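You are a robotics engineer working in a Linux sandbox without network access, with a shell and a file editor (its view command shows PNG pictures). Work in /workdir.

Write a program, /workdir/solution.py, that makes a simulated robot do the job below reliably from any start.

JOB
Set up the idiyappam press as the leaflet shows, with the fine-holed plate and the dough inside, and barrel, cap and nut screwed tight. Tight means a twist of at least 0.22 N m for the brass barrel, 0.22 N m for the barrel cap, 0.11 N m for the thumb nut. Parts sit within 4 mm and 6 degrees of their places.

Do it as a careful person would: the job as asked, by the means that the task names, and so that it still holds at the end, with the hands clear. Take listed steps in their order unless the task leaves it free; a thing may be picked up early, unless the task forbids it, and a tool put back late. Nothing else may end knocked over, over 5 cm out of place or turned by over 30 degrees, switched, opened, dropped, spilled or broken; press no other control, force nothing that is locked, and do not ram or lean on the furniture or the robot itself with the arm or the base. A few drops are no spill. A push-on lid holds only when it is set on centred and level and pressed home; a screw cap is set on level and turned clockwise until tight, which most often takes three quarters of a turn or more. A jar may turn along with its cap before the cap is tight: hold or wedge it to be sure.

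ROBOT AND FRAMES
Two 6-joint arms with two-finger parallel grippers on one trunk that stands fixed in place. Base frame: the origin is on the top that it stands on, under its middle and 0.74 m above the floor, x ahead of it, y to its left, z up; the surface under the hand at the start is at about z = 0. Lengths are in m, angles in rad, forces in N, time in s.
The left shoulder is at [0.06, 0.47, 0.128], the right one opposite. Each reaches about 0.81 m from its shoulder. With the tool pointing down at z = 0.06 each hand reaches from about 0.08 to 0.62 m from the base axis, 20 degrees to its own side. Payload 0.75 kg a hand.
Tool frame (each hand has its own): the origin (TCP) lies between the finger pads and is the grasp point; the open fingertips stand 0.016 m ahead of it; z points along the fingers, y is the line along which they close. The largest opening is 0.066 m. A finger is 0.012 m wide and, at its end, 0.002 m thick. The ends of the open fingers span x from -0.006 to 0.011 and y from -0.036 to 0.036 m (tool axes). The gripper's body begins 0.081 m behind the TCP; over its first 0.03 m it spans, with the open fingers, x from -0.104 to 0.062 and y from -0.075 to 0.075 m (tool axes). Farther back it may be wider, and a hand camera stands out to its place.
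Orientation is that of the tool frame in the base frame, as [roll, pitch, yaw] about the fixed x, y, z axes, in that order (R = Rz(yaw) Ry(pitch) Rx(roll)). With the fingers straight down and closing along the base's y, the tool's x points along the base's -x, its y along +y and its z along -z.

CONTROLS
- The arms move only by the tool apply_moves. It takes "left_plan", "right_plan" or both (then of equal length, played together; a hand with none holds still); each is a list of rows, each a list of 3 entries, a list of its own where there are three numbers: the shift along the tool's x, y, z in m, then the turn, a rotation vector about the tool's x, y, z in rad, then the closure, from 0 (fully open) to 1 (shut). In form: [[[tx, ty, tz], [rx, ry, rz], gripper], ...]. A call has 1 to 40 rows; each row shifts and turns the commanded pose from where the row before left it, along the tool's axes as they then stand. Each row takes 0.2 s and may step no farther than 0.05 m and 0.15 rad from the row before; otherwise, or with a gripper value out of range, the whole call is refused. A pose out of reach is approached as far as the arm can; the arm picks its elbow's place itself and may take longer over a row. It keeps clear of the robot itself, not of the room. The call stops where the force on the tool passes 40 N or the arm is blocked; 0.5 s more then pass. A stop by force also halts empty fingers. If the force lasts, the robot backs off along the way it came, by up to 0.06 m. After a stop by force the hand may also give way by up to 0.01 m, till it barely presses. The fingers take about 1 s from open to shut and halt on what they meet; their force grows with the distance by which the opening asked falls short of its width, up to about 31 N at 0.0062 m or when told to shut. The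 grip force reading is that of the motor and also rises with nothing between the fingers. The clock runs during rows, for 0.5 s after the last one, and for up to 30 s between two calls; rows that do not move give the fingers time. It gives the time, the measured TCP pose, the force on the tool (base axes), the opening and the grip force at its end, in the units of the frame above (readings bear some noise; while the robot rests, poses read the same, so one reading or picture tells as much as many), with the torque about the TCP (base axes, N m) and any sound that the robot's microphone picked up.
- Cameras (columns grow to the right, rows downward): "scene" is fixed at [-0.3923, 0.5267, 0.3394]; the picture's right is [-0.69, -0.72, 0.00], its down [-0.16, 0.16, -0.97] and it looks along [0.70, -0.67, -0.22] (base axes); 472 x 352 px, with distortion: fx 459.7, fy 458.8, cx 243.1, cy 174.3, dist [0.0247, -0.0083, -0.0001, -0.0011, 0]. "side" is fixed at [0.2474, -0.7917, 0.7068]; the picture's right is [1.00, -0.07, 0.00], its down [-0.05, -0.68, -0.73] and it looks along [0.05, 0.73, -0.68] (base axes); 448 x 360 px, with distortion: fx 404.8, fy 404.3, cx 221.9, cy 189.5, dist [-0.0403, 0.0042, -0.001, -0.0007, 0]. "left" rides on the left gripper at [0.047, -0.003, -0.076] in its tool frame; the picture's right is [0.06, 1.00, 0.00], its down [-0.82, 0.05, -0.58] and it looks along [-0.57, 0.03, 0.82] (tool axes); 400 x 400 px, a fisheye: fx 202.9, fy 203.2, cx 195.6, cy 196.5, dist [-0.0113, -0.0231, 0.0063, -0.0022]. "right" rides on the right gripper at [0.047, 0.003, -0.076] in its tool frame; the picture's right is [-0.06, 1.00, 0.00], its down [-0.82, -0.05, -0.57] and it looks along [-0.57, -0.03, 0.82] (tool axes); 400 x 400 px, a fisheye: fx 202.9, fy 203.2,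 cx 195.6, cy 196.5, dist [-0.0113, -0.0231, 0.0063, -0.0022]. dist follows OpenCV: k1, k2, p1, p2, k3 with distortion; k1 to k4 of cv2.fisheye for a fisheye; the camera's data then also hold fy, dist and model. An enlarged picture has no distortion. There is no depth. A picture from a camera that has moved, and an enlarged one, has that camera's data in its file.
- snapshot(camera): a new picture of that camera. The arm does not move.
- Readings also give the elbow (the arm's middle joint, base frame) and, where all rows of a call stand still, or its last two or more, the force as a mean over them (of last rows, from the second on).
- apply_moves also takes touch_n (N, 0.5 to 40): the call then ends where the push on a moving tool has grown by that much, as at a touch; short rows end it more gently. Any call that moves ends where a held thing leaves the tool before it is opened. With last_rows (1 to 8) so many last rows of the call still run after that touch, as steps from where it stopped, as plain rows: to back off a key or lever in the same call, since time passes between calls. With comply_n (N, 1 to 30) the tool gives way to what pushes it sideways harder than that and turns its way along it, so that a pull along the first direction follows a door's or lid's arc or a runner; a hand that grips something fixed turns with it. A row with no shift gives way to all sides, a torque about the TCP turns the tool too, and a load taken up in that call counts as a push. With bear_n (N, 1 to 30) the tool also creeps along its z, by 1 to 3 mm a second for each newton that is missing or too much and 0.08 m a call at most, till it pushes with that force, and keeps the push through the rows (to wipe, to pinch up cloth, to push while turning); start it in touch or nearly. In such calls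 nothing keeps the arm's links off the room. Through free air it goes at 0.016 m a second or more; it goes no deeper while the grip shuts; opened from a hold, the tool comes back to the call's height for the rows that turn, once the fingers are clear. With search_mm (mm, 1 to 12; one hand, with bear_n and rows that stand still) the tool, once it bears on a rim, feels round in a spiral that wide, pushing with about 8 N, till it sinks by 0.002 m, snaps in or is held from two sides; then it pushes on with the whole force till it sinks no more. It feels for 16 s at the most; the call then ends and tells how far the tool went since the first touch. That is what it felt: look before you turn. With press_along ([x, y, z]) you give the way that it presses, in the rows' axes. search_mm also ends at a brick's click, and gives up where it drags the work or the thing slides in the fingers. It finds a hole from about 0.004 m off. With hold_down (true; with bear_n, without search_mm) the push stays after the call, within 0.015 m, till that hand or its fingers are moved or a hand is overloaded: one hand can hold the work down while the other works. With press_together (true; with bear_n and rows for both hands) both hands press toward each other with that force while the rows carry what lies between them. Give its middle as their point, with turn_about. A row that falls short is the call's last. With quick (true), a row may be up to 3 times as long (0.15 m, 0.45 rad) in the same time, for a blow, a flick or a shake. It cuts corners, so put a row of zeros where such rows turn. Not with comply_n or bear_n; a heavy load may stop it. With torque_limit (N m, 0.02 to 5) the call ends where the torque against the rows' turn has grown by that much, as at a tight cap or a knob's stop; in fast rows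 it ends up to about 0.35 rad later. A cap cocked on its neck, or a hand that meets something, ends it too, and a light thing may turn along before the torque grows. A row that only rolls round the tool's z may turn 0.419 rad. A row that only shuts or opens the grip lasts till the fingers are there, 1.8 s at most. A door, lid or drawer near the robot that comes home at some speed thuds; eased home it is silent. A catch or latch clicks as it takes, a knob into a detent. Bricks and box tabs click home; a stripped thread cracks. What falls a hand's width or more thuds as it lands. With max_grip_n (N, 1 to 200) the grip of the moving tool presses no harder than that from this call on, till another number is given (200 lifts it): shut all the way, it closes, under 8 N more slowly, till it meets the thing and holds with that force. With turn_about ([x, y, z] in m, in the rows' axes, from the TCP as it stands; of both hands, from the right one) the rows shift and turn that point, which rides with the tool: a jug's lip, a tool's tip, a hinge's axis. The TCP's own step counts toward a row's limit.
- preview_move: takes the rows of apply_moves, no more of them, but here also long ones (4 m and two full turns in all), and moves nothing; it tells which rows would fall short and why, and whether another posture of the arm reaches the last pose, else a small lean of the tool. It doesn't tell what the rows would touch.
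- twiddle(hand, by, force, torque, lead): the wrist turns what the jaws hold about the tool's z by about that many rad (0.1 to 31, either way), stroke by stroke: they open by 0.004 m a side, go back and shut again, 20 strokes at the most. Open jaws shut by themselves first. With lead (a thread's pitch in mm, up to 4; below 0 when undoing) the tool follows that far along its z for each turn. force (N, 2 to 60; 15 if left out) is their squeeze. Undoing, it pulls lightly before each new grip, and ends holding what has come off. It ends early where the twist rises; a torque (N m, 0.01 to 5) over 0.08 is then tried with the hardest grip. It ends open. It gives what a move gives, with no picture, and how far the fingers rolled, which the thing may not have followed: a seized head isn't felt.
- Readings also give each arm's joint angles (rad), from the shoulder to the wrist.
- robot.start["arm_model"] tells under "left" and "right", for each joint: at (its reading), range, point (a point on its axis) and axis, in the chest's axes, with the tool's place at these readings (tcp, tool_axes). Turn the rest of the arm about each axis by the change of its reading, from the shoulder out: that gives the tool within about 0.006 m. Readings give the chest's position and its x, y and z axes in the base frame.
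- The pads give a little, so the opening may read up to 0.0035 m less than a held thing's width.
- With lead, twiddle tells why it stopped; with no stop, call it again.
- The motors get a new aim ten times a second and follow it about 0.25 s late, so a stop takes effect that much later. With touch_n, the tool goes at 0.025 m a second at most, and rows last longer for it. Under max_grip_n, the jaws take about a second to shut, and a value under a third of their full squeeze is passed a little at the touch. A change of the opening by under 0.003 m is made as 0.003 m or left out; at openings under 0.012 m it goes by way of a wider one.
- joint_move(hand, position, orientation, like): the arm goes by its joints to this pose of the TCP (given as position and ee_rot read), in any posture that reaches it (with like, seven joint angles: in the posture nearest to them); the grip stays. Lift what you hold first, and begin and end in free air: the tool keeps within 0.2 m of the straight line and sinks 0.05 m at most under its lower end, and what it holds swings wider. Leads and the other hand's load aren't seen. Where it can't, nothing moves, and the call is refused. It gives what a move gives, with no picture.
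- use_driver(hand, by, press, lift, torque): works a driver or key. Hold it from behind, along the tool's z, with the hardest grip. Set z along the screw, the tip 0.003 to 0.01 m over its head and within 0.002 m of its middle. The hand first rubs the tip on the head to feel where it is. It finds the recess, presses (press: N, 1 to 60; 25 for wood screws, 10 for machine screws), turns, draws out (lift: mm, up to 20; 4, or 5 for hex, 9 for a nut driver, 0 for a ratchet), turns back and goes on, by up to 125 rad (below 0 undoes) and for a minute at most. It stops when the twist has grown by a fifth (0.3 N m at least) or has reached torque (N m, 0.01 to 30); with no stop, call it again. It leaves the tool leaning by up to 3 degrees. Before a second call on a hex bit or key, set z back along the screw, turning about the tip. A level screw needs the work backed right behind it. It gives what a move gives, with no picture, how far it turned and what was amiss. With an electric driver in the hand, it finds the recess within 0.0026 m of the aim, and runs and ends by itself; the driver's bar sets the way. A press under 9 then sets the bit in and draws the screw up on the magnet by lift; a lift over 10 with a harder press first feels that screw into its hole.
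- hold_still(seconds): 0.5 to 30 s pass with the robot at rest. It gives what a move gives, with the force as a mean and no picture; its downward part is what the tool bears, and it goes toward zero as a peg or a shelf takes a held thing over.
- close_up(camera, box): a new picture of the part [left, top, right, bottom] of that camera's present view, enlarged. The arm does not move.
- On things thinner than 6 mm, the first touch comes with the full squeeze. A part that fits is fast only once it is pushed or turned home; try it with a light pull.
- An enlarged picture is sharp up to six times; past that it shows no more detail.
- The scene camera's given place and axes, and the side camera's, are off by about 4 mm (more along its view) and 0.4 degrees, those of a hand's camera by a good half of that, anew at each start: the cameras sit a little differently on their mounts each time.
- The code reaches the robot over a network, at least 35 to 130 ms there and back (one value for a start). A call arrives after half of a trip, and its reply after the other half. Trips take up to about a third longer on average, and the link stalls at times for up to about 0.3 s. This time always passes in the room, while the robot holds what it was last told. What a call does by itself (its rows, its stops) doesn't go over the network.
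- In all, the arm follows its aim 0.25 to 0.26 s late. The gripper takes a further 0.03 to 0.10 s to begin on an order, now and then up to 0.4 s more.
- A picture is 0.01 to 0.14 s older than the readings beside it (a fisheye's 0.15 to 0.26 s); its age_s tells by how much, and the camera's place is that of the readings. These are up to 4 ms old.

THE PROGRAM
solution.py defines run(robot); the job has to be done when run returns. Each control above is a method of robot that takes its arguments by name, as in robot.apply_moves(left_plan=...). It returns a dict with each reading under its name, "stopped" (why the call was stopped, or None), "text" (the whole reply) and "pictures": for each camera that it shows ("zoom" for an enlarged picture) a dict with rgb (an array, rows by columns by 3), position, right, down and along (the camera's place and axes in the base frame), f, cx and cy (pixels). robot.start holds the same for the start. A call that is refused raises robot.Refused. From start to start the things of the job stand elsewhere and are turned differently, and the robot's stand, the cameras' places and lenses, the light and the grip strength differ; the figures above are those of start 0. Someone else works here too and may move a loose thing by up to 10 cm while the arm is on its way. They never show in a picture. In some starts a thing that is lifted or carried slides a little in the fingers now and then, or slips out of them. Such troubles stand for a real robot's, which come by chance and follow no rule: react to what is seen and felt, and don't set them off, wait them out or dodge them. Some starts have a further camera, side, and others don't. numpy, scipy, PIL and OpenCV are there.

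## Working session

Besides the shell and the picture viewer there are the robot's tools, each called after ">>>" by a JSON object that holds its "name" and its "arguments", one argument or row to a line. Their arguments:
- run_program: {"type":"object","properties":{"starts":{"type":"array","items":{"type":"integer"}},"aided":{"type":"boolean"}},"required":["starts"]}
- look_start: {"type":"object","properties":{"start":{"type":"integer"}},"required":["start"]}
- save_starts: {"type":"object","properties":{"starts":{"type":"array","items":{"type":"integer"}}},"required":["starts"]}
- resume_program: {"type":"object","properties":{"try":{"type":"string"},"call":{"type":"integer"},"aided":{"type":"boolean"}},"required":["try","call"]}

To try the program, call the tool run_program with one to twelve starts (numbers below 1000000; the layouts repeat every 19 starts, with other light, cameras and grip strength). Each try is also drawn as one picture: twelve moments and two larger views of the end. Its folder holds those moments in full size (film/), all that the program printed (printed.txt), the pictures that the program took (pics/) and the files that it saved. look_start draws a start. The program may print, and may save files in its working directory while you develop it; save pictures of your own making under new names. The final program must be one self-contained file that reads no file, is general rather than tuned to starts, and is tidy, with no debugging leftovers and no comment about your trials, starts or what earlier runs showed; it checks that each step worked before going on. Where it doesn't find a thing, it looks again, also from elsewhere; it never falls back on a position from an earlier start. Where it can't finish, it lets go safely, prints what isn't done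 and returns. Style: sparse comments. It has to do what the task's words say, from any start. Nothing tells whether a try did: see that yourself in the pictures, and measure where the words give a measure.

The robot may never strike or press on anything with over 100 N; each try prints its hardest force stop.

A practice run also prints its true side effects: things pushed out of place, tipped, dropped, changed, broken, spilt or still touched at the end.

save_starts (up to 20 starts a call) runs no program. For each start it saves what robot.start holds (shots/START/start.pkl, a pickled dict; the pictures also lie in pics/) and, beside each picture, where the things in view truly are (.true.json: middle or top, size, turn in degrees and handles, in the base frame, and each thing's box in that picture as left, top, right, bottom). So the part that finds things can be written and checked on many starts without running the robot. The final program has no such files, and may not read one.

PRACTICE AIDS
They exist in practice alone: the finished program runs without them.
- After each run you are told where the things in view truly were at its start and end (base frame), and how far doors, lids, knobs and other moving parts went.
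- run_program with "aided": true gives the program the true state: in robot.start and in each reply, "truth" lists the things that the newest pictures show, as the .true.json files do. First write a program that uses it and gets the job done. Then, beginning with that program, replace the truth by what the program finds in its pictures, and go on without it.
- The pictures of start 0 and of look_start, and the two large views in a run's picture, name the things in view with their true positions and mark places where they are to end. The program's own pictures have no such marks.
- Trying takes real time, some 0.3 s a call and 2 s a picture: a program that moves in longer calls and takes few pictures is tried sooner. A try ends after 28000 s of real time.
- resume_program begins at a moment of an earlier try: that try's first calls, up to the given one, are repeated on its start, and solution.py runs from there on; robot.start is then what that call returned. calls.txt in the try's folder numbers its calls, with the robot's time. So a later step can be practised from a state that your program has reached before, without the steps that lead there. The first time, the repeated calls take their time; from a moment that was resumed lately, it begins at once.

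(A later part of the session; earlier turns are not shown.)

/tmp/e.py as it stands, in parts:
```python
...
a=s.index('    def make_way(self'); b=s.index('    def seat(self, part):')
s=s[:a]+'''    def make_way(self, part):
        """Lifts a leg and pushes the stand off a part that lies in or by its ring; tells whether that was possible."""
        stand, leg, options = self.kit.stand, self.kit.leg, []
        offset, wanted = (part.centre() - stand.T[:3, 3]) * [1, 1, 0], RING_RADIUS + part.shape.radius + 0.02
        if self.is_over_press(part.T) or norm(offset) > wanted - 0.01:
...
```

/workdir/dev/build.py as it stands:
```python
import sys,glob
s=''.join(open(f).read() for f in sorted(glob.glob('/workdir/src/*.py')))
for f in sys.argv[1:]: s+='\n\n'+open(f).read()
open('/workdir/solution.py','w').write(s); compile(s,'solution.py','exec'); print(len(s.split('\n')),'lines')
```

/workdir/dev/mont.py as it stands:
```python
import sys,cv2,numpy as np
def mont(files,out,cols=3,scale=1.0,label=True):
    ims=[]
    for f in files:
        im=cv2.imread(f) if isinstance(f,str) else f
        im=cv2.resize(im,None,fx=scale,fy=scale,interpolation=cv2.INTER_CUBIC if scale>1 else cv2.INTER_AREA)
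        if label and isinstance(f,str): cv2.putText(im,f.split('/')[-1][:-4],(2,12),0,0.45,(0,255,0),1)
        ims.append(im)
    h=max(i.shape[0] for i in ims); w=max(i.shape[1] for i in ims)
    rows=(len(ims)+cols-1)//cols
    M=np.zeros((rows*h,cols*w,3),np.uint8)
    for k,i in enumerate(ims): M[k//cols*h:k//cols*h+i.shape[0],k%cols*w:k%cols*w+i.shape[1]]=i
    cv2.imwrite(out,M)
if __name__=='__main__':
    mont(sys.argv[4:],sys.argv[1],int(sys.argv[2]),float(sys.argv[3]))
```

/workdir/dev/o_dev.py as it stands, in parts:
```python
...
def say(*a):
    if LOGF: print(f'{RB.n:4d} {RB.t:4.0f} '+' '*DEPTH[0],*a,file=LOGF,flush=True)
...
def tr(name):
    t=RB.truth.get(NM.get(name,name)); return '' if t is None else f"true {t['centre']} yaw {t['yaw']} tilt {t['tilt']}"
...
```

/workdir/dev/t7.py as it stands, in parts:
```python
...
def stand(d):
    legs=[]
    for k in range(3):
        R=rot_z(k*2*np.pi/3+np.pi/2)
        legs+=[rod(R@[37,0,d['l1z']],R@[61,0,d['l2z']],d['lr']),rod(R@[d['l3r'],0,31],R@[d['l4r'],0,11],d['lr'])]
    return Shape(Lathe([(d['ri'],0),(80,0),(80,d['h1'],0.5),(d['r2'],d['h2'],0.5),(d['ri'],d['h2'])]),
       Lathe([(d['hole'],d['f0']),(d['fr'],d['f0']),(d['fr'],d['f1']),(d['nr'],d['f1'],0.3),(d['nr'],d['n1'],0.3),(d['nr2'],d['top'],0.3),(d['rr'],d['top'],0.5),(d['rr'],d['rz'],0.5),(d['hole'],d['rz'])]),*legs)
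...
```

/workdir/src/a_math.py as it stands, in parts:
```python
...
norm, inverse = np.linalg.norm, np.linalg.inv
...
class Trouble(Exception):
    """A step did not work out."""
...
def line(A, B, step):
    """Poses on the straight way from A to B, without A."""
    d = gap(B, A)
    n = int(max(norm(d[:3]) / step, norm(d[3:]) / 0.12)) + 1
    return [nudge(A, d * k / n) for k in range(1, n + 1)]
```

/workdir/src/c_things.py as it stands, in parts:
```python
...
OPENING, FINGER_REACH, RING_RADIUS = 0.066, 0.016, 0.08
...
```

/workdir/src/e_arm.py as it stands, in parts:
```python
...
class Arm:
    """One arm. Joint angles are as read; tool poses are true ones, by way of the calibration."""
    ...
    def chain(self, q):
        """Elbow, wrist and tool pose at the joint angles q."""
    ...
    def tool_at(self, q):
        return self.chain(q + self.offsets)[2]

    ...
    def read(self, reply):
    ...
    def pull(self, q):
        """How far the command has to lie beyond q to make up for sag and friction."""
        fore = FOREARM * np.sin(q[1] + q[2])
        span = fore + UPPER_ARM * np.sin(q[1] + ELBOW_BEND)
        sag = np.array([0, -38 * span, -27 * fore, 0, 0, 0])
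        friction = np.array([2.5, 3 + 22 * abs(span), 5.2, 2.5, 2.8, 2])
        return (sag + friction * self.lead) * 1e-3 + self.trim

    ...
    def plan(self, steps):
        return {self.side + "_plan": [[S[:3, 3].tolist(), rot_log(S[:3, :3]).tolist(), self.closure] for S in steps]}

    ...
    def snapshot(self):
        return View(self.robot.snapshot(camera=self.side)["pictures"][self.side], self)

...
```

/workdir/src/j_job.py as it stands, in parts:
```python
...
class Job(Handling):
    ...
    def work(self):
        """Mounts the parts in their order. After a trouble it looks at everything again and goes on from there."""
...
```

>>> {"name": "resume_program", "arguments": {
  "try": "085_start206",
  "call": 100,
  "aided": true
}}

```text
start 206: the program ran to its end; ended at 521 s after 148 calls; force stops 0; side effects: none; picture: runs/089_start206/film.png
truly, at the start (base frame, m): press stand middle [0.326, -0.054, 0.036], turned 3.0 degrees; fine-holed plate middle [0.446, 0.208, 0.026], turned -81.0 degrees; dough roll middle [0.246, 0.287, 0.027], turned -100.0 degrees; brass plunger middle [0.393, -0.31, 0.053], turned 36.0 degrees; cross handle middle [0.118, -0.108, 0.008], turned -78.0 degrees; brass barrel middle [0.25, 0.134, 0.029], turned 35.0 degrees; barrel cap middle [0.253, -0.395, 0.012], turned 25.0 degrees; thumb nut middle [0.403, -0.181, 0.01], turned -147.0 degrees; slotted plate middle [0.459, 0.129, 0.026], turned -51.0 degrees; plate rest middle [0.446, 0.208, 0.011], turned -81.0 degrees; leaflet middle [0.612, -0.13, 0.133], turned -90.0 degrees; star plate middle [0.433, 0.287, 0.026], turned -81.0 degrees; steel saucer middle [0.246, 0.287, 0.006], turned -100.0 degrees
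truly, at the end (base frame, m): press stand middle [0.318, -0.068, 0.036], turned 3.0 degrees; fine-holed plate middle [0.318, -0.068, 0.072], turned -71.0 degrees; dough roll middle [0.246, 0.287, 0.027], turned -100.0 degrees; brass plunger middle [0.393, -0.31, 0.053], turned 36.0 degrees; cross handle middle [0.118, -0.108, 0.008], turned -78.0 degrees; brass barrel middle [0.25, 0.134, 0.029], turned 35.0 degrees; barrel cap middle [0.253, -0.395, 0.012], turned 25.0 degrees; thumb nut middle [0.403, -0.181, 0.01], turned -147.0 degrees; steel saucer middle [0.246, 0.287, 0.006], turned -100.0 degrees; star plate middle [0.433, 0.286, 0.026], turned -81.0 degrees; plate rest middle [0.446, 0.208, 0.011], turned -81.0 degrees
[]
```

```bash
cd /workdir; grep -n -A28 "lay_handle_flat$" runs/088_start205/log.txt | cut -c1-190; grep -A26 "== mount" runs/089_start206/log.txt | cut -c1-190; python3 dev/mont.py /tmp/m.png 5 0.6 $(ls runs/088_start205/v*.jpg | head -12 | tail -10)
```

```text
13:  57  681   lay_handle_flat
14-  57  681    pick right handle [ 0 0 32]L180
15-  61  695     fit dough q0.83 d [ 0.6 -0.3  1.2 -0.2 -0.1 -0.3] at [ 299.4 -291.     1.2] L0.2 
16-  63  697     fit dough q0.82 d [-0.  -0.2  0.4 -0.3 -0.1 -0. ] at [ 299.4 -291.2    1.5] L0.5 
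17-  65  698     fit dough q0.84 d [-0.3  0.   0.  -0.3 -0.1 -0.1] at [ 299.1 -291.2    1.6] L0.8 
18-  67  700     close_on right handle
19-  68  702     -> close_on  w15.5
20-  70  703     fit dough q0.84 d [ 0.2  0.5  0.5 -0.4 -0.   0. ] at [ 297.6 -291.1   42.1] L1.1 
21-  70  703    set_aside right
22-  70  703     put_down right [ 210 -151  6]L47 [-1 0 33]L180
23-  72  710      fit dough q0.84 d [-0.9  2.2 -2.1  0.   1.6  1.3] at [ 209.  -148.4   42.4] L46.8 
24-  76  715      fit dough q0.74 d [ 1.2  2.4 -0.8  0.   0.  -1. ] at [ 211.2 -148.9    4.9] L47.0 
25-  77  715   -> lay_handle_flat True 
26-  77  715   place_stand
27-  77  715   hop handle right tilt 0 None
28-  77  715   pick right handle [ 0 0 20]L180
29-  80  721    fit handle q0.80 d [-0.4  1.9 -0.1  0.1 -0.1  0. ] at [ 209.4 -158.    -0.1] L0.1 err [ 1.4  2.  -0.1]
30-  82  722    fit handle q0.81 d [ 0.3  0.1 -0.4 -0.1 -0.1  0. ] at [ 209.7 -157.9   -0.5] L0.2 err [ 1.7  2.1 -0.5]
31-  84  724    fit handle q0.83 d [-0.2 -0.5  0.4 -0.1 -0.1  0. ] at [ 209.5 -158.4   -0.1] L0.2 err [ 1.4  1.6 -0.1]
32-  84  724    close_on right handle
33-  85  726    -> close_on  w23.5
34-  87  727    fit handle q0.81 d [ 0.  -0.3  0.   0.  -0.1 -0. ] at [ 209.5 -158.8   39.7] L0.5 err [ 0.5  2.3 -0.3]
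35-  87  727   put_on right handle
36-  89  733    fit handle q0.81 d [-0.1 -0.1 -0.   0.  -0.1 -0. ] at [263.8 -48.7 244.3] L0.7 err [-1.2  4.2  0.3]
37-  90  733    fit stand q0.72 d [-0.   0.9 -0.4  0.  -0.1  0.3] at [185.7 -26.7  -0.4] L0.2 err [-0.3  4.2  0.1]
38-  91  733    fit plunger q0.73 d [  0.4   0.1   0.3   0.   -0.1 -13.9] at [185.8 -26.6 120.9] L0.3 err [-0.5  3.4  0.4]
39-  93  736    fit handle q0.81 d [-0.  -0.  -0.  -0.  -0.1  0. ] at [186.7 -26.1 239.4] L0.1 err [-1.3  2.9 -0.6]
40-  93  736    lower right [185 -27 229]L0
41-  96  740    -> lower True left [ 1.9  0.2 -0.8  0.  -0.  -0.2]
  91  423  == mount fine-holed plate: ck_91
  91  423  mount fine-ho
  91  423   place_stand
  91  423   hop fine-ho left tilt 40 [ 460 -100  0]L0
  91  423   pick left fine-ho [-11  0 14]L140
  95  445    fit fine-ho q0.84 d [ 0.8 -1.4 -0.  -0.   0.   0.2] at [412.5 112.9  23.5] L89.9 err [-1.   2.   0.5]
  97  447    fit fine-ho q0.80 d [-0.2  1.1 -0.1  0.  -0.  -0.2] at [412.3 114.   23.4] L89.9 err [-1.3  3.1  0.4]
  99  449    fit fine-ho q0.75 d [-0.2 -0.1  0.1 -0.   0.1 -0.4] at [412.1 113.8  23.5] L90.0 err [-1.5  2.9  0.5]
  99  449    close_on left fine-ho
 100  450    -> close_on  w44.8
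 102  452    fit fine-ho q0.66 d [ 0.2 -0.1  0.6  0.1  0.3  0.3] at [411.1 115.3  63.3] L90.1 err [-1.5  3.4  0.3]
 102  452   put_down left [ 460 -100  0]L0 [-3 11 14]L140
 105  464    fit fine-ho q0.73 d [-0.  -0.  -0.  -0.1  0.1  0.1] at [ 458.2 -100.8   38. ] L0.6 err [ 0.3  5.2 -0. ]
 109  469    fit fine-ho q0.75 d [-0.4 -1.3  0.2  0.1  0.  -0. ] at [ 459.6 -101.3    0.2] L0.1 err [0.6 4.6 0.2]
 109  469   place_stand
 109  469   hop fine-ho right tilt 0 None
 109  469   pick right fine-ho [ 3 0 20]L180
 113  481    fit fine-ho q0.66 d [ 0.  -0.9 -0.3 -0.   0.   0. ] at [ 459.7 -102.2   -0.1] L0.1 err [ 0.7  3.8 -0.1]
 115  484    fit fine-ho q0.73 d [ 0.2 -0.1  0.1 -0.   0.1  0. ] at [ 459.9 -102.3   -0.1] L0.2 err [ 0.9  3.7 -0.1]
 117  485    fit fine-ho q0.79 d [-0.3 -0.1 -0.1  0.   0.1  0.1] at [ 459.6 -102.4   -0.2] L0.3 err [ 0.6  3.6 -0.2]
 120  488    close_on right fine-ho
 121  489    -> close_on  w44.8
 123  491    fit fine-ho q0.77 d [ 0.1  0.1  0.3 -0.1 -0.   0. ] at [ 459.8 -102.9   35.9] L0.3 err [ 0.8  4.1 -0.1]
 123  491   put_on right fine-ho
 125  497    fit fine-ho q0.77 d [-0.   0.   0.  -0.   0.2 -0. ] at [364.6 -88.2 100.3] L0.1 err [0.6 2.8 0.3]
 126  497    fit stand q0.77 d [ 0.1 -0.7  0.3  0.   0.1  1.1] at [318.  -66.2   0.3] L0.1 err [0.1 1.8 0.8]
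 128  499    fit fine-ho q0.79 d [-0.   0.   0.1  0.   0.  -0. ] at [317.6 -65.6  99.5] L0.1 err [0.6 2.4 0.5]
```

```bash
cd /workdir; cat > dev/o_drop.py <<'EOF'
# practice only: opens the fingers during a carry, to rehearse the recovery
DUE={}; SHARE=0.6
_follow=Arm.follow
def follow(a,path,rest=0,free=True):
    p=a.load
    if p is not None and p.name in DUE and p in JOB.kit.parts and free and a.aim is not None:
        P=[a.tool[:3,3]]+[a.tool_at(q)[:3,3] for q in path]; s=np.cumsum(norm(np.diff(P,axis=0),axis=1))
        if s[-1]>DUE[p.name]:
            cut=int(np.argmax(s>DUE.pop(p.name))); aims=[a.aim]+[a.chain(q+a.pull(q))[2] for q in path[:cut+3]]
            aims=[aims[0]]+[S for A,B in zip(aims,aims[1:]) for S in line(A,B,0.048)]
            rows=a.plan([inverse(A)@B for A,B in zip(aims,aims[1:])]+[np.eye(4)]*3)[a.side+'_plan']
            a.closure=float(np.clip(1-(a.width+0.012)/OPENING,0,1))
            for r in rows[max(len(rows)-6,0):]: r[2]=a.closure
            for i in range(0,len(rows),40): a.read(a.robot.apply_moves(**{a.side+'_plan':rows[i:i+40]}))
            a.aim=None; a.load=a.load; a.robot.hold_still(seconds=1.0); a.robot.snapshot(camera='scene')
            d=norm((a.tool[:3,3]-JOB.kit.stand.T[:3,3])[:2]); say(f'DROP {p.name} r{d*1e3:.0f} z{a.tool[2,3]*1e3:.0f}',tr(p.name))
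            raise Trouble(f'practice drop of the {p.name}')
        DUE[p.name]-=s[-1]
    _follow(a,path,rest,free)
Arm.follow=follow
def go(J):
    rnd=np.random.default_rng(int(RB.start['pictures']['left']['rgb'].sum()))
    DUE.update({p.name:rnd.uniform(0.05,0.5) for p in J.kit.parts if rnd.random()<SHARE})
    last=max([i for i,p in enumerate(J.kit.parts) if p.name in DUE],default=6); J.to_do=J.to_do[:last+1]
    J.work(); print('left to do:',[p.name for p in J.to_do],'last',J.kit.parts[last].name,'unused',list(DUE),f'calls {RB.n} t {RB.t:.0f}')
EOF
python3 dev/build.py dev/o_dev.py dev/o_drop.py; cp -r src /tmp/src_bak11
```

```text
2294 lines
```

>>> {"name": "run_program", "arguments": {
  "starts": [19,20,21,22,23,24,25,26,27,28,29,30],
  "aided": true
}}

```text
start 19: the program ran to its end; ended at 1416 s after 855 calls; force stops 0; side effects: press nut was dropped, not set down; press dough was dropped, not set down; picture: runs/090_start19/film.png
truly, at the start (base frame, m): press stand middle [0.288, -0.08, 0.036], turned -119.0 degrees; fine-holed plate middle [0.416, 0.177, 0.026], turned -92.0 degrees; dough roll middle [0.211, 0.283, 0.027], turned -58.0 degrees; brass plunger middle [0.253, -0.29, 0.053], turned 158.0 degrees; cross handle middle [0.437, -0.178, 0.008], turned -89.0 degrees; brass barrel middle [0.24, 0.124, 0.029], turned 37.0 degrees; barrel cap middle [0.287, -0.397, 0.012], turned 59.0 degrees; thumb nut middle [0.536, -0.312, 0.01], turned -102.0 degrees; slotted plate middle [0.413, 0.097, 0.026], turned -62.0 degrees; plate rest middle [0.416, 0.177, 0.011], turned -92.0 degrees; star plate middle [0.418, 0.257, 0.026], turned -92.0 degrees; steel saucer middle [0.211, 0.283, 0.006], turned -58.0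 degrees; leaflet middle [0.645, -0.022, 0.133], turned -84.0 degrees
truly, at the end (base frame, m): press stand middle [0.287, -0.08, 0.036], turned -119.0 degrees; fine-holed plate middle [0.287, -0.08, 0.072], turned -61.0 degrees; dough roll middle [0.288, -0.079, 0.098], turned 136.0 degrees; brass plunger middle [0.288, -0.081, 0.173], turned -28.0 degrees; cross handle middle [0.288, -0.08, 0.207], turned -119.0 degrees; brass barrel middle [0.287, -0.08, 0.1], turned 130.0 degrees; barrel cap middle [0.287, -0.08, 0.14], turned -34.0 degrees; thumb nut middle [0.288, -0.081, 0.224], turned 146.0 degrees; steel saucer middle [0.211, 0.283, 0.006], turned -58.0 degrees; star plate middle [0.418, 0.257, 0.026], turned -92.0 degrees; plate rest middle [0.416, 0.177, 0.011], turned -92.0 degrees; steel canister middle [0.69, 0.52, 0.068], turned -76.0 degrees
Trouble: practice drop of the barrel.
Trouble: practice drop of the dough.
Trouble: practice drop of the nut.
left to do: [] last nut unused ['fine-holed plate', 'plunger'] calls 855 t 1416

start 20: the program ran to its end; ended at 1853 s after 1011 calls; force stops 0; side effects: none; picture: runs/090_start20/film.png
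truly, at the start (base frame, m): press stand middle [0.233, 0.105, 0.036], turned -73.0 degrees; fine-holed plate middle [0.404, 0.346, 0.026], turned -96.0 degrees; dough roll middle [0.285, 0.378, 0.027], turned -96.0 degrees; brass plunger middle [0.461, 0.099, 0.053], turned -152.0 degrees; cross handle middle [0.54, -0.328, 0.008], turned 70.0 degrees; brass barrel middle [0.515, 0.313, 0.029], turned 51.0 degrees; barrel cap middle [0.238, -0.411, 0.012], turned -152.0 degrees; thumb nut middle [0.289, -0.076, 0.01], turned 165.0 degrees; slotted plate middle [0.397, 0.266, 0.026], turned -66.0 degrees; plate rest middle [0.404, 0.346, 0.011], turned -96.0 degrees; leaflet middle [0.625, -0.017, 0.133], turned -95.0 degrees; steel saucer middle [0.285, 0.378, 0.006], turned -96.0 degrees; star plate middle [0.412, 0.425, 0.026], turned -96.0 degrees
truly, at the end (base frame, m): press stand middle [0.233, 0.105, 0.036], turned -73.0 degrees; fine-holed plate middle [0.233, 0.105, 0.072], turned -45.0 degrees; dough roll middle [0.233, 0.106, 0.098], turned -132.0 degrees; brass plunger middle [0.233, 0.105, 0.173], turned 166.0 degrees; cross handle middle [0.233, 0.105, 0.207], turned -13.0 degrees; brass barrel middle [0.233, 0.105, 0.1], turned -119.0 degrees; barrel cap middle [0.233, 0.105, 0.14], turned 84.0 degrees; thumb nut middle [0.233, 0.106, 0.224], turned 6.0 degrees; star plate middle [0.412, 0.425, 0.026], turned -96.0 degrees; steel saucer middle [0.285, 0.378, 0.006], turned -96.0 degrees; plate rest middle [0.405, 0.346, 0.011], turned -96.0 degrees; slotted plate middle [0.397, 0.266, 0.026], turned -66.0 degrees
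Trouble: practice drop of the fine-holed plate.
Trouble: practice drop of the barrel.
Trouble: practice drop of the cap.
Trouble: practice drop of the handle.
Trouble: practice drop of the nut.
left to do: [] last nut unused [] calls 1011 t 1853

start 21: the program ran to its end; ended at 1973 s after 1075 calls; force stops 0; side effects: press nut was dropped, not set down; press dough was dropped, not set down; picture: runs/090_start21/film.png
truly, at the start (base frame, m): press stand middle [0.267, -0.09, 0.036], turned -107.0 degrees; fine-holed plate middle [0.407, 0.162, 0.026], turned -88.0 degrees; dough roll middle [0.198, 0.242, 0.027], turned -80.0 degrees; brass plunger middle [0.287, -0.439, 0.053], turned -50.0 degrees; cross handle middle [0.397, -0.256, 0.008], turned 31.0 degrees; brass barrel middle [0.212, 0.076, 0.029], turned -26.0 degrees; barrel cap middle [0.275, -0.251, 0.012], turned 115.0 degrees; thumb nut middle [0.464, -0.418, 0.01], turned 174.0 degrees; slotted plate middle [0.41, 0.082, 0.026], turned -58.0 degrees; plate rest middle [0.407, 0.162, 0.011], turned -88.0 degrees; star plate middle [0.405, 0.242, 0.026], turned -88.0 degrees; steel saucer middle [0.198, 0.242, 0.006], turned -80.0 degrees; leaflet middle [0.607, -0.139, 0.133], turned -91.0 degrees
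truly, at the end (base frame, m): press stand middle [0.267, -0.09, 0.036], turned -107.0 degrees; fine-holed plate middle [0.267, -0.09, 0.072], turned -82.0 degrees; dough roll middle [0.267, -0.09, 0.098], turned -162.0 degrees; brass plunger middle [0.266, -0.091, 0.173], turned 164.0 degrees; cross handle middle [0.266, -0.091, 0.207], turned -107.0 degrees; brass barrel middle [0.267, -0.09, 0.1], turned 127.0 degrees; barrel cap middle [0.267, -0.09, 0.14], turned -124.0 degrees; thumb nut middle [0.266, -0.091, 0.224], turned 122.0 degrees; star plate middle [0.405, 0.244, 0.026], turned -89.0 degrees; steel saucer middle [0.198, 0.242, 0.006], turned -80.0 degrees; steel canister middle [0.64, 0.47, 0.068], turned -76.0 degrees; plate rest middle [0.407, 0.166, 0.011], turned -89.0 degrees
Trouble: the left arm fell short (stopped in row 5 (left hand): the held thing left the tool; the commanded pose is now the measured one).
Trouble: practice drop of the barrel.
Trouble: practice drop of the dough.
Trouble: practice drop of the nut.
Trouble: the nut does not go down to its place.
Trouble: the nut is not where it was.
left to do: [] last nut unused ['cap', 'handle'] calls 1075 t 1972

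start 22: the program ran to its end; ended at 578 s after 346 calls; force stops 0; side effects: none; picture: runs/090_start22/film.png
truly, at the start (base frame, m): press stand middle [0.181, 0.004, 0.036], turned 160.0 degrees; fine-holed plate middle [0.307, 0.287, 0.026], turned -88.0 degrees; dough roll middle [0.16, 0.316, 0.027], turned -105.0 degrees; brass plunger middle [0.048, -0.143, 0.053], turned 7.0 degrees; cross handle middle [0.183, -0.249, 0.008], turned 179.0 degrees; brass barrel middle [0.361, 0.04, 0.029], turned -73.0 degrees; barrel cap middle [0.454, -0.296, 0.012], turned 75.0 degrees; thumb nut middle [0.129, -0.158, 0.01], turned -92.0 degrees; slotted plate middle [0.31, 0.207, 0.026], turned -58.0 degrees; leaflet middle [0.563, 0.057, 0.133], turned -90.0 degrees; plate rest middle [0.307, 0.287, 0.011], turned -88.0 degrees; star plate middle [0.305, 0.367, 0.026], turned -88.0 degrees; steel saucer middle [0.16, 0.316, 0.006], turned -105.0 degrees
truly, at the end (base frame, m): press stand middle [0.245, 0.033, 0.036], turned 160.0 degrees; fine-holed plate middle [0.245, 0.033, 0.072], turned 0.0 degrees; dough roll middle [0.246, 0.032, 0.099], turned -23.0 degrees; brass plunger middle [0.246, 0.033, 0.173], turned -47.0 degrees; cross handle middle [0.183, -0.249, 0.008], turned 179.0 degrees; brass barrel middle [0.245, 0.033, 0.1], turned 130.0 degrees; barrel cap middle [0.454, -0.296, 0.012], turned 75.0 degrees; thumb nut middle [0.129, -0.158, 0.01], turned -92.0 degrees; star plate middle [0.305, 0.367, 0.026], turned -88.0 degrees; plate rest middle [0.307, 0.287, 0.011], turned -88.0 degrees; steel saucer middle [0.16, 0.316, 0.006], turned -105.0 degrees; steel canister middle [0.59, 0.62, 0.068], turned -76.0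 degrees; slotted plate middle [0.31, 0.207, 0.026], turned -58.0 degrees
Trouble: the stand is not where it was.
Trouble: practice drop of the plunger.
left to do: [] last plunger unused ['barrel', 'dough'] calls 346 t 578

start 23: the program ran to its end; ended at 2013 s after 1103 calls; force stops 0; side effects: press plate was dropped, not set down; press cap was dropped, not set down; picture: runs/090_start23/film.png
truly, at the start (base frame, m): press stand middle [0.234, 0.031, 0.036], turned 131.0 degrees; fine-holed plate middle [0.366, 0.3, 0.026], turned -93.0 degrees; dough roll middle [0.247, 0.365, 0.027], turned -91.0 degrees; brass plunger middle [0.121, -0.147, 0.053], turned 55.0 degrees; cross handle middle [0.186, -0.241, 0.008], turned -150.0 degrees; brass barrel middle [0.073, 0.209, 0.04], turned -71.0 degrees; barrel cap middle [0.366, -0.195, 0.012], turned 124.0 degrees; thumb nut middle [0.085, -0.069, 0.01], turned 110.0 degrees; slotted plate middle [0.361, 0.22, 0.026], turned -63.0 degrees; leaflet middle [0.546, -0.04, 0.133], turned -94.0 degrees; plate rest middle [0.366, 0.3, 0.011], turned -93.0 degrees; star plate middle [0.37, 0.38, 0.026], turned -93.0 degrees; steel saucer middle [0.247, 0.365, 0.006], turned -91.0 degrees
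truly, at the end (base frame, m): press stand middle [0.234, 0.031, 0.036], turned 131.0 degrees; fine-holed plate middle [0.234, 0.03, 0.072], turned -129.0 degrees; dough roll middle [0.235, 0.03, 0.098], turned -49.0 degrees; brass plunger middle [0.233, 0.031, 0.173], turned -16.0 degrees; cross handle middle [0.234, 0.031, 0.207], turned -107.0 degrees; brass barrel middle [0.234, 0.031, 0.1], turned -15.0 degrees; barrel cap middle [0.234, 0.031, 0.14], turned 64.0 degrees; thumb nut middle [0.234, 0.031, 0.224], turned 65.0 degrees; star plate middle [0.37, 0.38, 0.026], turned -93.0 degrees; steel saucer middle [0.246, 0.364, 0.006], turned -91.0 degrees; plate rest middle [0.366, 0.3, 0.011], turned -93.0 degrees; steel canister middle [0.59, 0.62, 0.068], turned -76.0 degrees; slotted plate middle [0.361, 0.22, 0.026], turned -63.0 degrees
Trouble: practice drop of the fine-holed plate.
Trouble: practice drop of the barrel.
Trouble: practice drop of the cap.
Trouble: practice drop of the handle.
Trouble: the right arm fell short (stopped in row 5 (right hand): the held thing left the tool; the commanded pose is now the measured one).
Trouble: the nut is not where it was.
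Trouble: practice drop of the nut.
left to do: [] last nut unused [] calls 1103 t 2013

start 24: the program ran to its end; ended at 885 s after 372 calls; force stops 0; side effects: none; picture: runs/090_start24/film.png
truly, at the start (base frame, m): press stand middle [0.188, 0.008, 0.036], turned 114.0 degrees; fine-holed plate middle [0.35, 0.253, 0.026], turned -92.0 degrees; dough roll middle [0.074, 0.281, 0.027], turned -120.0 degrees; brass plunger middle [0.206, -0.243, 0.053], turned -116.0 degrees; cross handle middle [0.338, -0.206, 0.008], turned 82.0 degrees; brass barrel middle [0.228, 0.213, 0.029], turned 169.0 degrees; barrel cap middle [0.123, -0.202, 0.012], turned -44.0 degrees; thumb nut middle [0.355, -0.057, 0.01], turned 155.0 degrees; slotted plate middle [0.347, 0.173, 0.026], turned -62.0 degrees; leaflet middle [0.523, -0.032, 0.133], turned -96.0 degrees; plate rest middle [0.35, 0.253, 0.011], turned -92.0 degrees; star plate middle [0.353, 0.333, 0.026], turned -92.0 degrees; steel saucer middle [0.074, 0.281, 0.006], turned -120.0 degrees
truly, at the end (base frame, m): press stand middle [0.212, 0.027, 0.036], turned 115.0 degrees; fine-holed plate middle [0.211, 0.026, 0.072], turned -16.0 degrees; dough roll middle [0.074, 0.281, 0.027], turned -120.0 degrees; brass plunger middle [0.206, -0.243, 0.053], turned -116.0 degrees; cross handle middle [0.338, -0.206, 0.008], turned 82.0 degrees; brass barrel middle [0.193, 0.237, 0.04], turned 162.0 degrees; barrel cap middle [0.123, -0.202, 0.012], turned -44.0 degrees; thumb nut middle [0.355, -0.057, 0.01], turned 155.0 degrees; star plate middle [0.353, 0.333, 0.026], turned -92.0 degrees; plate rest middle [0.35, 0.253, 0.011], turned -92.0 degrees; steel canister middle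 [0.59, 0.62, 0.068], turned -76.0 degrees; slotted plate middle [0.347, 0.173, 0.026], turned -62.0 degrees; steel saucer middle [0.074, 0.281, 0.006], turned -120.0 degrees
Trouble: practice drop of the barrel.
Trouble: the barrel is not between the fingers.
Trouble: the barrel is not between the fingers.
Trouble: the barrel is not between the fingers.
Trouble: the barrel is not between the fingers.
left to do: ['barrel', 'dough', 'plunger', 'cap', 'handle', 'nut'] last nut unused ['plunger', 'handle', 'nut'] calls 372 t 884

start 25: the program ran to its end; ended at 1268 s after 698 calls; force stops 0; side effects: none; picture: runs/090_start25/film.png
truly, at the start (base frame, m): press stand middle [0.223, -0.086, 0.036], turned 87.0 degrees; fine-holed plate middle [0.299, 0.144, 0.026], turned -90.0 degrees; dough roll middle [0.075, 0.196, 0.027], turned -117.0 degrees; brass plunger middle [0.138, -0.225, 0.053], turned -68.0 degrees; cross handle middle [0.363, -0.087, 0.008], turned 94.0 degrees; brass barrel middle [0.149, 0.047, 0.029], turned -1.0 degrees; barrel cap middle [0.195, -0.331, 0.012], turned -96.0 degrees; thumb nut middle [0.384, -0.345, 0.01], turned -144.0 degrees; slotted plate middle [0.298, 0.064, 0.026], turned -60.0 degrees; plate rest middle [0.299, 0.144, 0.011], turned -90.0 degrees; star plate middle [0.299, 0.224, 0.026], turned -90.0 degrees; leaflet middle [0.541, -0.122, 0.133], turned -85.0 degrees; steel saucer middle [0.075, 0.196, 0.006], turned -117.0 degrees
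truly, at the end (base frame, m): press stand middle [0.223, -0.086, 0.036], turned 87.0 degrees; fine-holed plate middle [0.224, -0.086, 0.072], turned 89.0 degrees; dough roll middle [0.224, -0.086, 0.099], turned 45.0 degrees; brass plunger middle [0.223, -0.086, 0.173], turned -30.0 degrees; cross handle middle [0.223, -0.085, 0.207], turned 150.0 degrees; brass barrel middle [0.223, -0.086, 0.1], turned -113.0 degrees; barrel cap middle [0.223, -0.086, 0.14], turned -14.0 degrees; thumb nut middle [0.384, -0.345, 0.01], turned -144.0 degrees; star plate middle [0.299, 0.224, 0.026], turned -90.0 degrees; plate rest middle [0.299, 0.144, 0.011], turned -90.0 degrees
Trouble: practice drop of the barrel.
Trouble: the dough is not where it was.
Trouble: practice drop of the dough.
Trouble: practice drop of the plunger.
Trouble: practice drop of the cap.
Trouble: practice drop of the handle.
left to do: [] last handle unused [] calls 698 t 1268

start 26: the program ran to its end; ended at 2497 s after 1305 calls; force stops 0; side effects: press dough was dropped, not set down; press plate was dropped, not set down; picture: runs/090_start26/film.png
truly, at the start (base frame, m): press stand middle [0.16, -0.055, 0.036], turned -97.0 degrees; fine-holed plate middle [0.319, 0.229, 0.026], turned -90.0 degrees; dough roll middle [0.175, 0.282, 0.027], turned -60.0 degrees; brass plunger middle [0.226, -0.235, 0.053], turned -1.0 degrees; cross handle middle [0.315, -0.368, 0.008], turned -18.0 degrees; brass barrel middle [0.166, 0.106, 0.029], turned 108.0 degrees; barrel cap middle [0.12, -0.225, 0.012], turned -154.0 degrees; thumb nut middle [0.301, 0.024, 0.01], turned -8.0 degrees; slotted plate middle [0.319, 0.149, 0.026], turned -60.0 degrees; plate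 rest middle [0.319, 0.229, 0.011], turned -90.0 degrees; leaflet middle [0.53, -0.175, 0.133], turned -95.0 degrees; star plate middle [0.32, 0.309, 0.026], turned -90.0 degrees; steel saucer middle [0.175, 0.282, 0.006], turned -60.0 degrees
truly, at the end (base frame, m): press stand middle [0.222, -0.057, 0.036], turned -98.0 degrees; fine-holed plate middle [0.222, -0.057, 0.072], turned 87.0 degrees; dough roll middle [0.222, -0.058, 0.099], turned -170.0 degrees; brass plunger middle [0.222, -0.057, 0.173], turned 171.0 degrees; cross handle middle [0.222, -0.057, 0.207], turned -98.0 degrees; brass barrel middle [0.222, -0.057, 0.1], turned -131.0 degrees; barrel cap middle [0.222, -0.057, 0.14], turned 146.0 degrees; thumb nut middle [0.222, -0.057, 0.224], turned -131.0 degrees; star plate middle [0.32, 0.309, 0.026], turned -90.0 degrees; steel canister middle [0.59, 0.52, 0.068], turned -76.0 degrees; steel saucer middle [0.175, 0.282, 0.006], turned -60.0 degrees; plate rest middle [0.319, 0.229, 0.011], turned -90.0 degrees; slotted plate middle [0.319, 0.149, 0.026], turned -60.0 degrees; leaflet middle [0.53, -0.175, 0.133], turned -95.0 degrees
Trouble: the stand is not where it was.
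Trouble: practice drop of the fine-holed plate.
Trouble: practice drop of the dough.
Trouble: practice drop of the plunger.
Trouble: practice drop of the cap.
Trouble: practice drop of the handle.
Trouble: the right arm fell short (stopped in row 5 (right hand): the held thing left the tool; the commanded pose is now the measured one).
Trouble: the right arm fell short (stopped in row 5 (right hand): the held thing left the tool; the commanded pose is now the measured one).
Trouble: the left arm fell short (stopped in row 6 (left hand): the held thing left the tool; the commanded pose is now the measured one).
Trouble: practice drop of the nut.
left to do: [] last nut unused [] calls 1305 t 2497

start 27: the program ran to its end; ended at 1818 s after 1031 calls; force stops 0; side effects: press dough was dropped, not set down; press plunger was dropped, not set down; picture: runs/090_start27/film.png
truly, at the start (base frame, m): press stand middle [0.276, 0.011, 0.036], turned -102.0 degrees; fine-holed plate middle [0.406, 0.279, 0.026], turned -93.0 degrees; dough roll middle [0.265, 0.39, 0.027], turned -75.0 degrees; brass plunger middle [0.425, -0.114, 0.053], turned -34.0 degrees; cross handle middle [0.212, -0.331, 0.008], turned -32.0 degrees; brass barrel middle [0.162, 0.207, 0.029], turned 140.0 degrees; barrel cap middle [0.221, -0.139, 0.012], turned -87.0 degrees; thumb nut middle [0.361, -0.242, 0.01], turned 86.0 degrees; slotted plate middle [0.401, 0.199, 0.026], turned -63.0 degrees; plate rest middle [0.406, 0.279, 0.011], turned -93.0 degrees; leaflet middle [0.615, 0.096, 0.133], turned -94.0 degrees; star plate middle [0.41, 0.359, 0.026], turned -93.0 degrees; steel saucer middle [0.265, 0.39, 0.006], turned -75.0 degrees
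truly, at the end (base frame, m): press stand middle [0.263, 0.031, 0.036], turned -104.0 degrees; fine-holed plate middle [0.264, 0.031, 0.072], turned 159.0 degrees; dough roll middle [0.265, 0.03, 0.098], turned -58.0 degrees; brass plunger middle [0.263, 0.031, 0.173], turned -74.0 degrees; cross handle middle [0.263, 0.031, 0.207], turned -164.0 degrees; brass barrel middle [0.263, 0.031, 0.1], turned -107.0 degrees; barrel cap middle [0.263, 0.031, 0.14], turned 40.0 degrees; thumb nut middle [0.263, 0.031, 0.224], turned -68.0 degrees; steel saucer middle [0.265, 0.389, 0.006], turned -75.0 degrees; star plate middle [0.41, 0.359, 0.026], turned -93.0 degrees; plate rest middle [0.406, 0.279, 0.011], turned -93.0 degrees; slotted plate middle [0.401, 0.199, 0.026], turned -63.0 degrees; steel canister middle [0.69, 0.62, 0.068], turned -76.0 degrees
Trouble: practice drop of the fine-holed plate.
Trouble: the left arm fell short (stopped in row 12 (left hand): the held thing left the tool; the commanded pose is now the measured one).
Trouble: the left arm fell short (stopped in row 8 (left hand): the held thing left the tool; the commanded pose is now the measured one).
Trouble: practice drop of the dough.
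Trouble: practice drop of the plunger.
left to do: [] last nut unused ['nut'] calls 1031 t 1818

start 28: the program ran to its end; ended at 1310 s after 719 calls; force stops 0; side effects: press barrel was dropped, not set down; press plate was dropped, not set down; picture: runs/090_start28/film.png
truly, at the start (base frame, m): press stand middle [0.162, 0.047, 0.036], turned -76.0 degrees; fine-holed plate middle [0.409, 0.255, 0.026], turned -84.0 degrees; dough roll middle [0.287, 0.21, 0.027], turned -91.0 degrees; brass plunger middle [0.459, -0.371, 0.053], turned -97.0 degrees; cross handle middle [0.295, -0.099, 0.008], turned 2.0 degrees; brass barrel middle [0.341, -0.018, 0.029], turned -50.0 degrees; barrel cap middle [0.203, -0.221, 0.012], turned 19.0 degrees; thumb nut middle [0.349, -0.409, 0.01], turned -14.0 degrees; slotted plate middle [0.418, 0.176, 0.026], turned -54.0 degrees; steel saucer middle [0.287, 0.21, 0.006], turned -91.0 degrees; plate rest middle [0.409, 0.255, 0.011], turned -84.0 degrees; star plate middle [0.4, 0.335, 0.026], turned -84.0 degrees; leaflet middle [0.596, -0.093, 0.133], turned -87.0 degrees
truly, at the end (base frame, m): press stand middle [0.185, 0.063, 0.036], turned -75.0 degrees; fine-holed plate middle [0.185, 0.063, 0.072], turned -49.0 degrees; dough roll middle [0.185, 0.063, 0.099], turned -47.0 degrees; brass plunger middle [0.186, 0.064, 0.173], turned -139.0 degrees; cross handle middle [0.186, 0.063, 0.207], turned 40.0 degrees; brass barrel middle [0.185, 0.063, 0.1], turned 98.0 degrees; barrel cap middle [0.185, 0.063, 0.14], turned -55.0 degrees; thumb nut middle [0.349, -0.409, 0.01], turned -14.0 degrees; star plate middle [0.4, 0.335, 0.026], turned -84.0 degrees; plate rest middle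 [0.409, 0.255, 0.011], turned -84.0 degrees; steel saucer middle [0.286, 0.21, 0.006], turned -91.0 degrees; steel canister middle [0.64, 0.57, 0.068], turned -76.0 degrees; slotted plate middle [0.418, 0.176, 0.026], turned -54.0 degrees
Trouble: practice drop of the fine-holed plate.
Trouble: practice drop of the barrel.
Trouble: practice drop of the plunger.
Trouble: practice drop of the handle.
left to do: [] last handle unused [] calls 719 t 1310

start 29: the program ran to its end; ended at 873 s after 317 calls; force stops 0; side effects: none; picture: runs/090_start29/film.png
truly, at the start (base frame, m): press stand middle [0.229, -0.106, 0.036], turned -178.0 degrees; fine-holed plate middle [0.279, 0.178, 0.026], turned -90.0 degrees; dough roll middle [0.059, 0.225, 0.027], turned -61.0 degrees; brass plunger middle [0.035, -0.298, 0.053], turned 178.0 degrees; cross handle middle [0.217, -0.359, 0.008], turned -175.0 degrees; brass barrel middle [0.11, 0.077, 0.029], turned -167.0 degrees; barrel cap middle [0.074, -0.127, 0.012], turned 30.0 degrees; thumb nut middle [0.261, -0.271, 0.01], turned 148.0 degrees; steel canister middle [0.54, 0.52, 0.068], turned -76.0 degrees; star plate middle [0.279, 0.258, 0.026], turned -90.0 degrees; plate rest middle [0.279, 0.178, 0.011], turned -90.0 degrees
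truly, at the end (base frame, m): press stand middle [0.182, -0.176, 0.036], turned -177.0 degrees; fine-holed plate middle [0.32, 0.001, 0.004], turned 42.0 degrees; dough roll middle [0.059, 0.225, 0.027], turned -61.0 degrees; brass plunger middle [0.035, -0.298, 0.053], turned 178.0 degrees; cross handle middle [0.217, -0.359, 0.008], turned -175.0 degrees; brass barrel middle [0.11, 0.077, 0.029], turned -167.0 degrees; barrel cap middle [0.074, -0.127, 0.012], turned 30.0 degrees; thumb nut middle [0.261, -0.271, 0.01], turned 148.0 degrees; steel canister middle [0.54, 0.52, 0.068], turned -76.0 degrees; star plate middle [0.279, 0.257, 0.026], turned -90.0 degrees; plate rest middle [0.279, 0.177, 0.011], turned -90.0 degrees; steel saucer middle [0.059, 0.225, 0.006], turned -61.0 degrees
Trouble: practice drop of the fine-holed plate.
Trouble: the stand is not where it was.
Trouble: no hand can go near for a close look.
Trouble: no hand can go near for a close look.
Trouble: no hand can go near for a close look.
left to do: ['fine-holed plate', 'barrel', 'dough', 'plunger', 'cap', 'handle', 'nut'] last nut unused ['dough', 'plunger', 'handle', 'nut'] calls 317 t 873

start 30: the program ran to its end; ended at 2146 s after 1129 calls; force stops 0; side effects: press plate was dropped, not set down; press nut was dropped, not set down; picture: runs/090_start30/film.png
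truly, at the start (base frame, m): press stand middle [0.199, 0.04, 0.036], turned -77.0 degrees; fine-holed plate middle [0.354, 0.24, 0.026], turned -94.0 degrees; dough roll middle [0.159, 0.341, 0.027], turned -84.0 degrees; brass plunger middle [0.143, -0.321, 0.053], turned -7.0 degrees; cross handle middle [0.334, -0.183, 0.008], turned -3.0 degrees; brass barrel middle [0.229, 0.203, 0.029], turned 162.0 degrees; barrel cap middle [0.153, -0.124, 0.012], turned 37.0 degrees; thumb nut middle [0.23, -0.13, 0.01], turned -14.0 degrees; slotted plate middle [0.348, 0.161, 0.026], turned -64.0 degrees; leaflet middle [0.524, 0.072, 0.133], turned -84.0 degrees; plate rest middle [0.354, 0.24, 0.011], turned -94.0 degrees; star plate middle [0.359, 0.32, 0.026], turned -94.0 degrees; steel saucer middle [0.159, 0.341, 0.006], turned -84.0 degrees
truly, at the end (base frame, m): press stand middle [0.219, 0.136, 0.036], turned -72.0 degrees; fine-holed plate middle [0.219, 0.137, 0.072], turned -30.0 degrees; dough roll middle [0.22, 0.137, 0.098], turned 6.0 degrees; brass plunger middle [0.218, 0.137, 0.173], turned 47.0 degrees; cross handle middle [0.219, 0.136, 0.207], turned -133.0 degrees; brass barrel middle [0.219, 0.136, 0.1], turned -125.0 degrees; barrel cap middle [0.219, 0.136, 0.14], turned 130.0 degrees; thumb nut middle [0.218, 0.137, 0.224], turned -138.0 degrees; star plate middle [0.359, 0.32, 0.026], turned -94.0 degrees; steel saucer middle [0.159, 0.341, 0.006], turned -84.0 degrees; plate rest middle [0.354, 0.24, 0.011], turned -94.0 degrees; steel canister middle [0.59, 0.62, 0.068], turned -76.0 degrees; slotted plate middle [0.348, 0.161, 0.026], turned -64.0 degrees
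Trouble: practice drop of the fine-holed plate.
Trouble: practice drop of the dough.
Trouble: practice drop of the nut.
Trouble: the left arm fell short (no reason given).
Trouble: the left arm fell short (no reason given).
Trouble: the right arm fell short (no reason given).
left to do: [] last nut unused [] calls 1129 t 2146
```

```bash
cd /workdir; grep -B12 -m1 " x the stand" runs/090_start22/log.txt | cut -c1-170; echo; grep -B9 -m1 " x the stand" runs/090_start26/log.txt | cut -c1-170; echo; sed -n '/DROP/,$p' runs/090_start29/log.txt | cut -c1-170 | head -60
```

```text
  59  113    hole_count . [310 365 23]L0
  59  113    -> hole_count 0 
  61  115    fit spare p q0.78 d [-0.5 -0.5  0.7  0.1 -0.1  0. ] at [311.6 284.6  22.7] L0.1 
  61  115    hole_count . [312 285 23]L0
  61  115    -> hole_count 61 
  61  115   -> take_stock  stand [ 2 -1  1] fine-ho [ 5 -2  1] barrel [ 3 -3  0] dough [6 0 0] plunger [ 1  3 -1] cap [-2 -5  0] handle [ 0 -1  0] nut [ 2  0 -1] leaflet 
  61  115  == mount fine-holed plate: ck_61
  61  115  mount fine-ho
  61  115   place_stand
  61  115    slide_stand left [ 6 0 77]L165 [0.01 0.01 0.  ] stand stand
  64  121     fit stand q0.72 d [ 0.1  0.2  0.3  0.1 -0.1  0. ] at [183.2   3.2   0.3] L0.2 err [ 2.1 -0.8  0.8]
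  66  122     fit stand q0.13 d [10.1  1.8  0.6  0.   0.1 -3. ] at [193.2   5.    0.8] L0.2 err [-51.8 -28.1   1.3]
  66  122     x the stand is not where it was

  61  120    hole_count . [322 228 22]L0
  61  120    -> hole_count 61 
  61  120   -> take_stock  stand [ 2 -1  1] fine-ho [ 3 -1  0] barrel [3 0 0] dough [5 0 0] plunger [ 1 -1  0] cap [1 0 0] handle [ 0 -2  0] nut [ 3 -2 -1] leaflet [ 1 -4
  61  120  == mount fine-holed plate: ck_61
  61  120  mount fine-ho
  61  120   place_stand
  61  120    slide_stand right [ 4 -4 77]L165 [ 0.02 -0.01  0.  ] stand stand
  65  131     fit stand q0.73 d [7.7 0.  0.3 0.1 0.  0.1] at [169.7 -55.6   0.3] L0.1 err [-31.2   1.3   0.8]
  67  133     fit stand q0.10 d [ 2.9 -7.4  0.1 -0.   0.   1.4] at [172.7 -63.    0.3] L0.1 err [-49.2  -6.1   0.8]
  67  133     x the stand is not where it was

  74  143    DROP fine-holed plate r75 z176 true [0.285, 0.054, 0.012] yaw -74.0 tilt 21
  74  143    x practice drop of the fine-holed plate
  74  143   x practice drop of the fine-holed plate
  74  143  == recover: ck_74
  74  143  recover fine-ho
  74  143   free_hands
  81  149   take_stock fine-ho
  98  186    find_press (.,.,.,.)
  98  186    -> find_press True 
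 122  269    find_press (.,.,.,.)
 122  269    -> find_press True 
 122  269    search (.,.,.,.) fine-ho
 131  310     spot [0.29 0.04 0.01] views 4
 131  310     == viewed from 122: ck_131
 131  310     fit fine-ho q0.74 d [-0.1 -0.   2.4  7.5 -4.2 -1.6] at [286.2  55.    8.4] L21.5 err [ 1.2 -0.5  0.1]
 131  310     fit fine-ho q0.74 d [-0.1 -0.   2.4  7.5 -4.2 -1.6] at [286.2  55.    8.4] L21.5 err [ 1.2 -0.5  0.1]
 131  310     fit fine-ho q0.75 d [-0.1 -0.   2.4  7.5 -4.2 -1.7] at [286.2  54.9   8.4] L21.5 err [ 1.2 -0.5  0.1]
 131  310     fit fine-ho q0.75 d [ 0.  0.  0.  0. -0.  0.] at [286.2  55.    8.4] L21.5 err [ 1.2 -0.5  0.1]
 131  310    -> search  fine-ho [ 1 -1  0] [286 55  8]L21 true [0.285, 0.054, 0.012] yaw -74.0 tilt 21
 133  316    fit fine-ho q0.82 d [0.2 0.1 0.4 0.1 0.  0.3] at [286.4  55.1   8.8] L21.6 err [ 1.4 -0.4  0.5]
 133  316    hole_count . [286 55  9]L22
 133  316    -> hole_count 61 
 133  316   -> take_stock  stand [49 70  1] fine-ho [1 0 1] barrel [ 1 -1  0] dough [ 1 -1  0] plunger [ 1 -2  0] cap [ 2 -1  0] handle [2 0 0] nut [ 3  0 -1] leaflet [ 1
 133  316  == mount fine-holed plate: ck_133
 133  316  mount fine-ho
 133  316   place_stand
 133  316   hop fine-ho right tilt 0 None
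 133  316   pick right fine-ho [-3 -1 20]L180
 137  329    fit fine-ho q0.68 d [-1.3 -0.  -0.2  0.   0.   0.4] at [285.1  55.1   8.6] L21.7 err [ 0.1 -0.4  0.3]
 139  331    fit fine-ho q0.71 d [ 0.   0.   0.2 -0.  -0.  -1.1] at [285.2  55.1   8.8] L21.6 err [ 0.2 -0.4  0.5]
 141  333    fit fine-ho q0.73 d [-0.  -0.2  0.1 -0.1  0.   0.8] at [285.1  54.9   8.9] L21.5 err [ 0.2 -0.6  0.6]
 143  334    close_on right fine-ho
 144  336    -> close_on  w44.5
 146  338    fit fine-ho q0.75 d [-0.4  0.3 -0.1 -0.2 -0.1 -0. ] at [283.8  54.2  44.8] L20.8 err [-0.2 -0.2  0.5]
 146  338   put_on right fine-ho
 148  342    fit fine-ho q0.79 d [ 0.   0.1 -0.1  0.1 -0.2  0. ] at [278.6 -81.4 100.4] L0.3 err [0.5 0.6 0.4]
 149  342    fit stand q0.15 d [ 4.9  0.3 -1.2  0.   0.   2. ] at [ 235.6 -105.5   -1.2] L0.0 err [53.6 70.6 -0.7]
 149  342    x the stand is not where it was
 149  342   x the stand is not where it was
 149  342  == recover: ck_149
 149  342  recover fine-ho
 149  342   free_hands
 150  344    set_aside right
 150  344     put_down right [320  0  0]L0 [-4 -1 20]L180
 152  351      fit fine-ho q0.80 d [-0.  -0.  -0.2 -0.  -0.1 -0. ] at [318.9   1.   40.5] L0.2 err [-0.1 -0.   0.5]
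 156  357      fit fine-ho q0.62 d [-0.   1.3  0.5 -0.   0.1  0. ] at [320.    1.3   0.5] L0.1 err [0.  0.3 0.5]
 157  358   take_stock fine-ho
 175  400    find_press (.,.,.,.)
 175  400    -> find_press True 
 199  484    find_press (.,.,.,.)
 199  484    -> find_press True 
 199  484    search (.,.,.,.) fine-ho
 208  520     spot [ 0.05 -0.3   0.01] views 4
 208  520     == viewed from 199: ck_208
 208  520     fit fine-ho q0.40 d [-0.3  0.  -0.3 -0.   0.  -0. ] at [  38.3 -297.8    1.4] L8.2 err [-281.8 -298.3    1.4]
 208  520     fit fine-ho q0.40 d [ 0.1  0.   0.7  1.4 -3.7  0.5] at [  38.7 -297.8    2.5] L8.2 err [-281.7 -298.4    2.5]
 208  520     fit fine-ho q0.40 d [-0.6 -0.2 -1.7 -3.2  4.8 -0.7] at [  38.4 -297.9    1.5] L8.2 err [-281.7 -298.3    1.5]
 208  520     fit fine-ho q0.42 d [-13.4   5.  -15.   -2.5   6.1  -0.1] at [  22.1 -295.5  -14.9] L1.3 err [-298.  -296.5  -14.9]
 208  520    -> search  fine-ho [-298 -296  -15] [ 22 -295 -15]L1 true [0.32, 0.001, 0.004] yaw 42.0 tilt 0
 209  535    x no hand can go near for a close look
```

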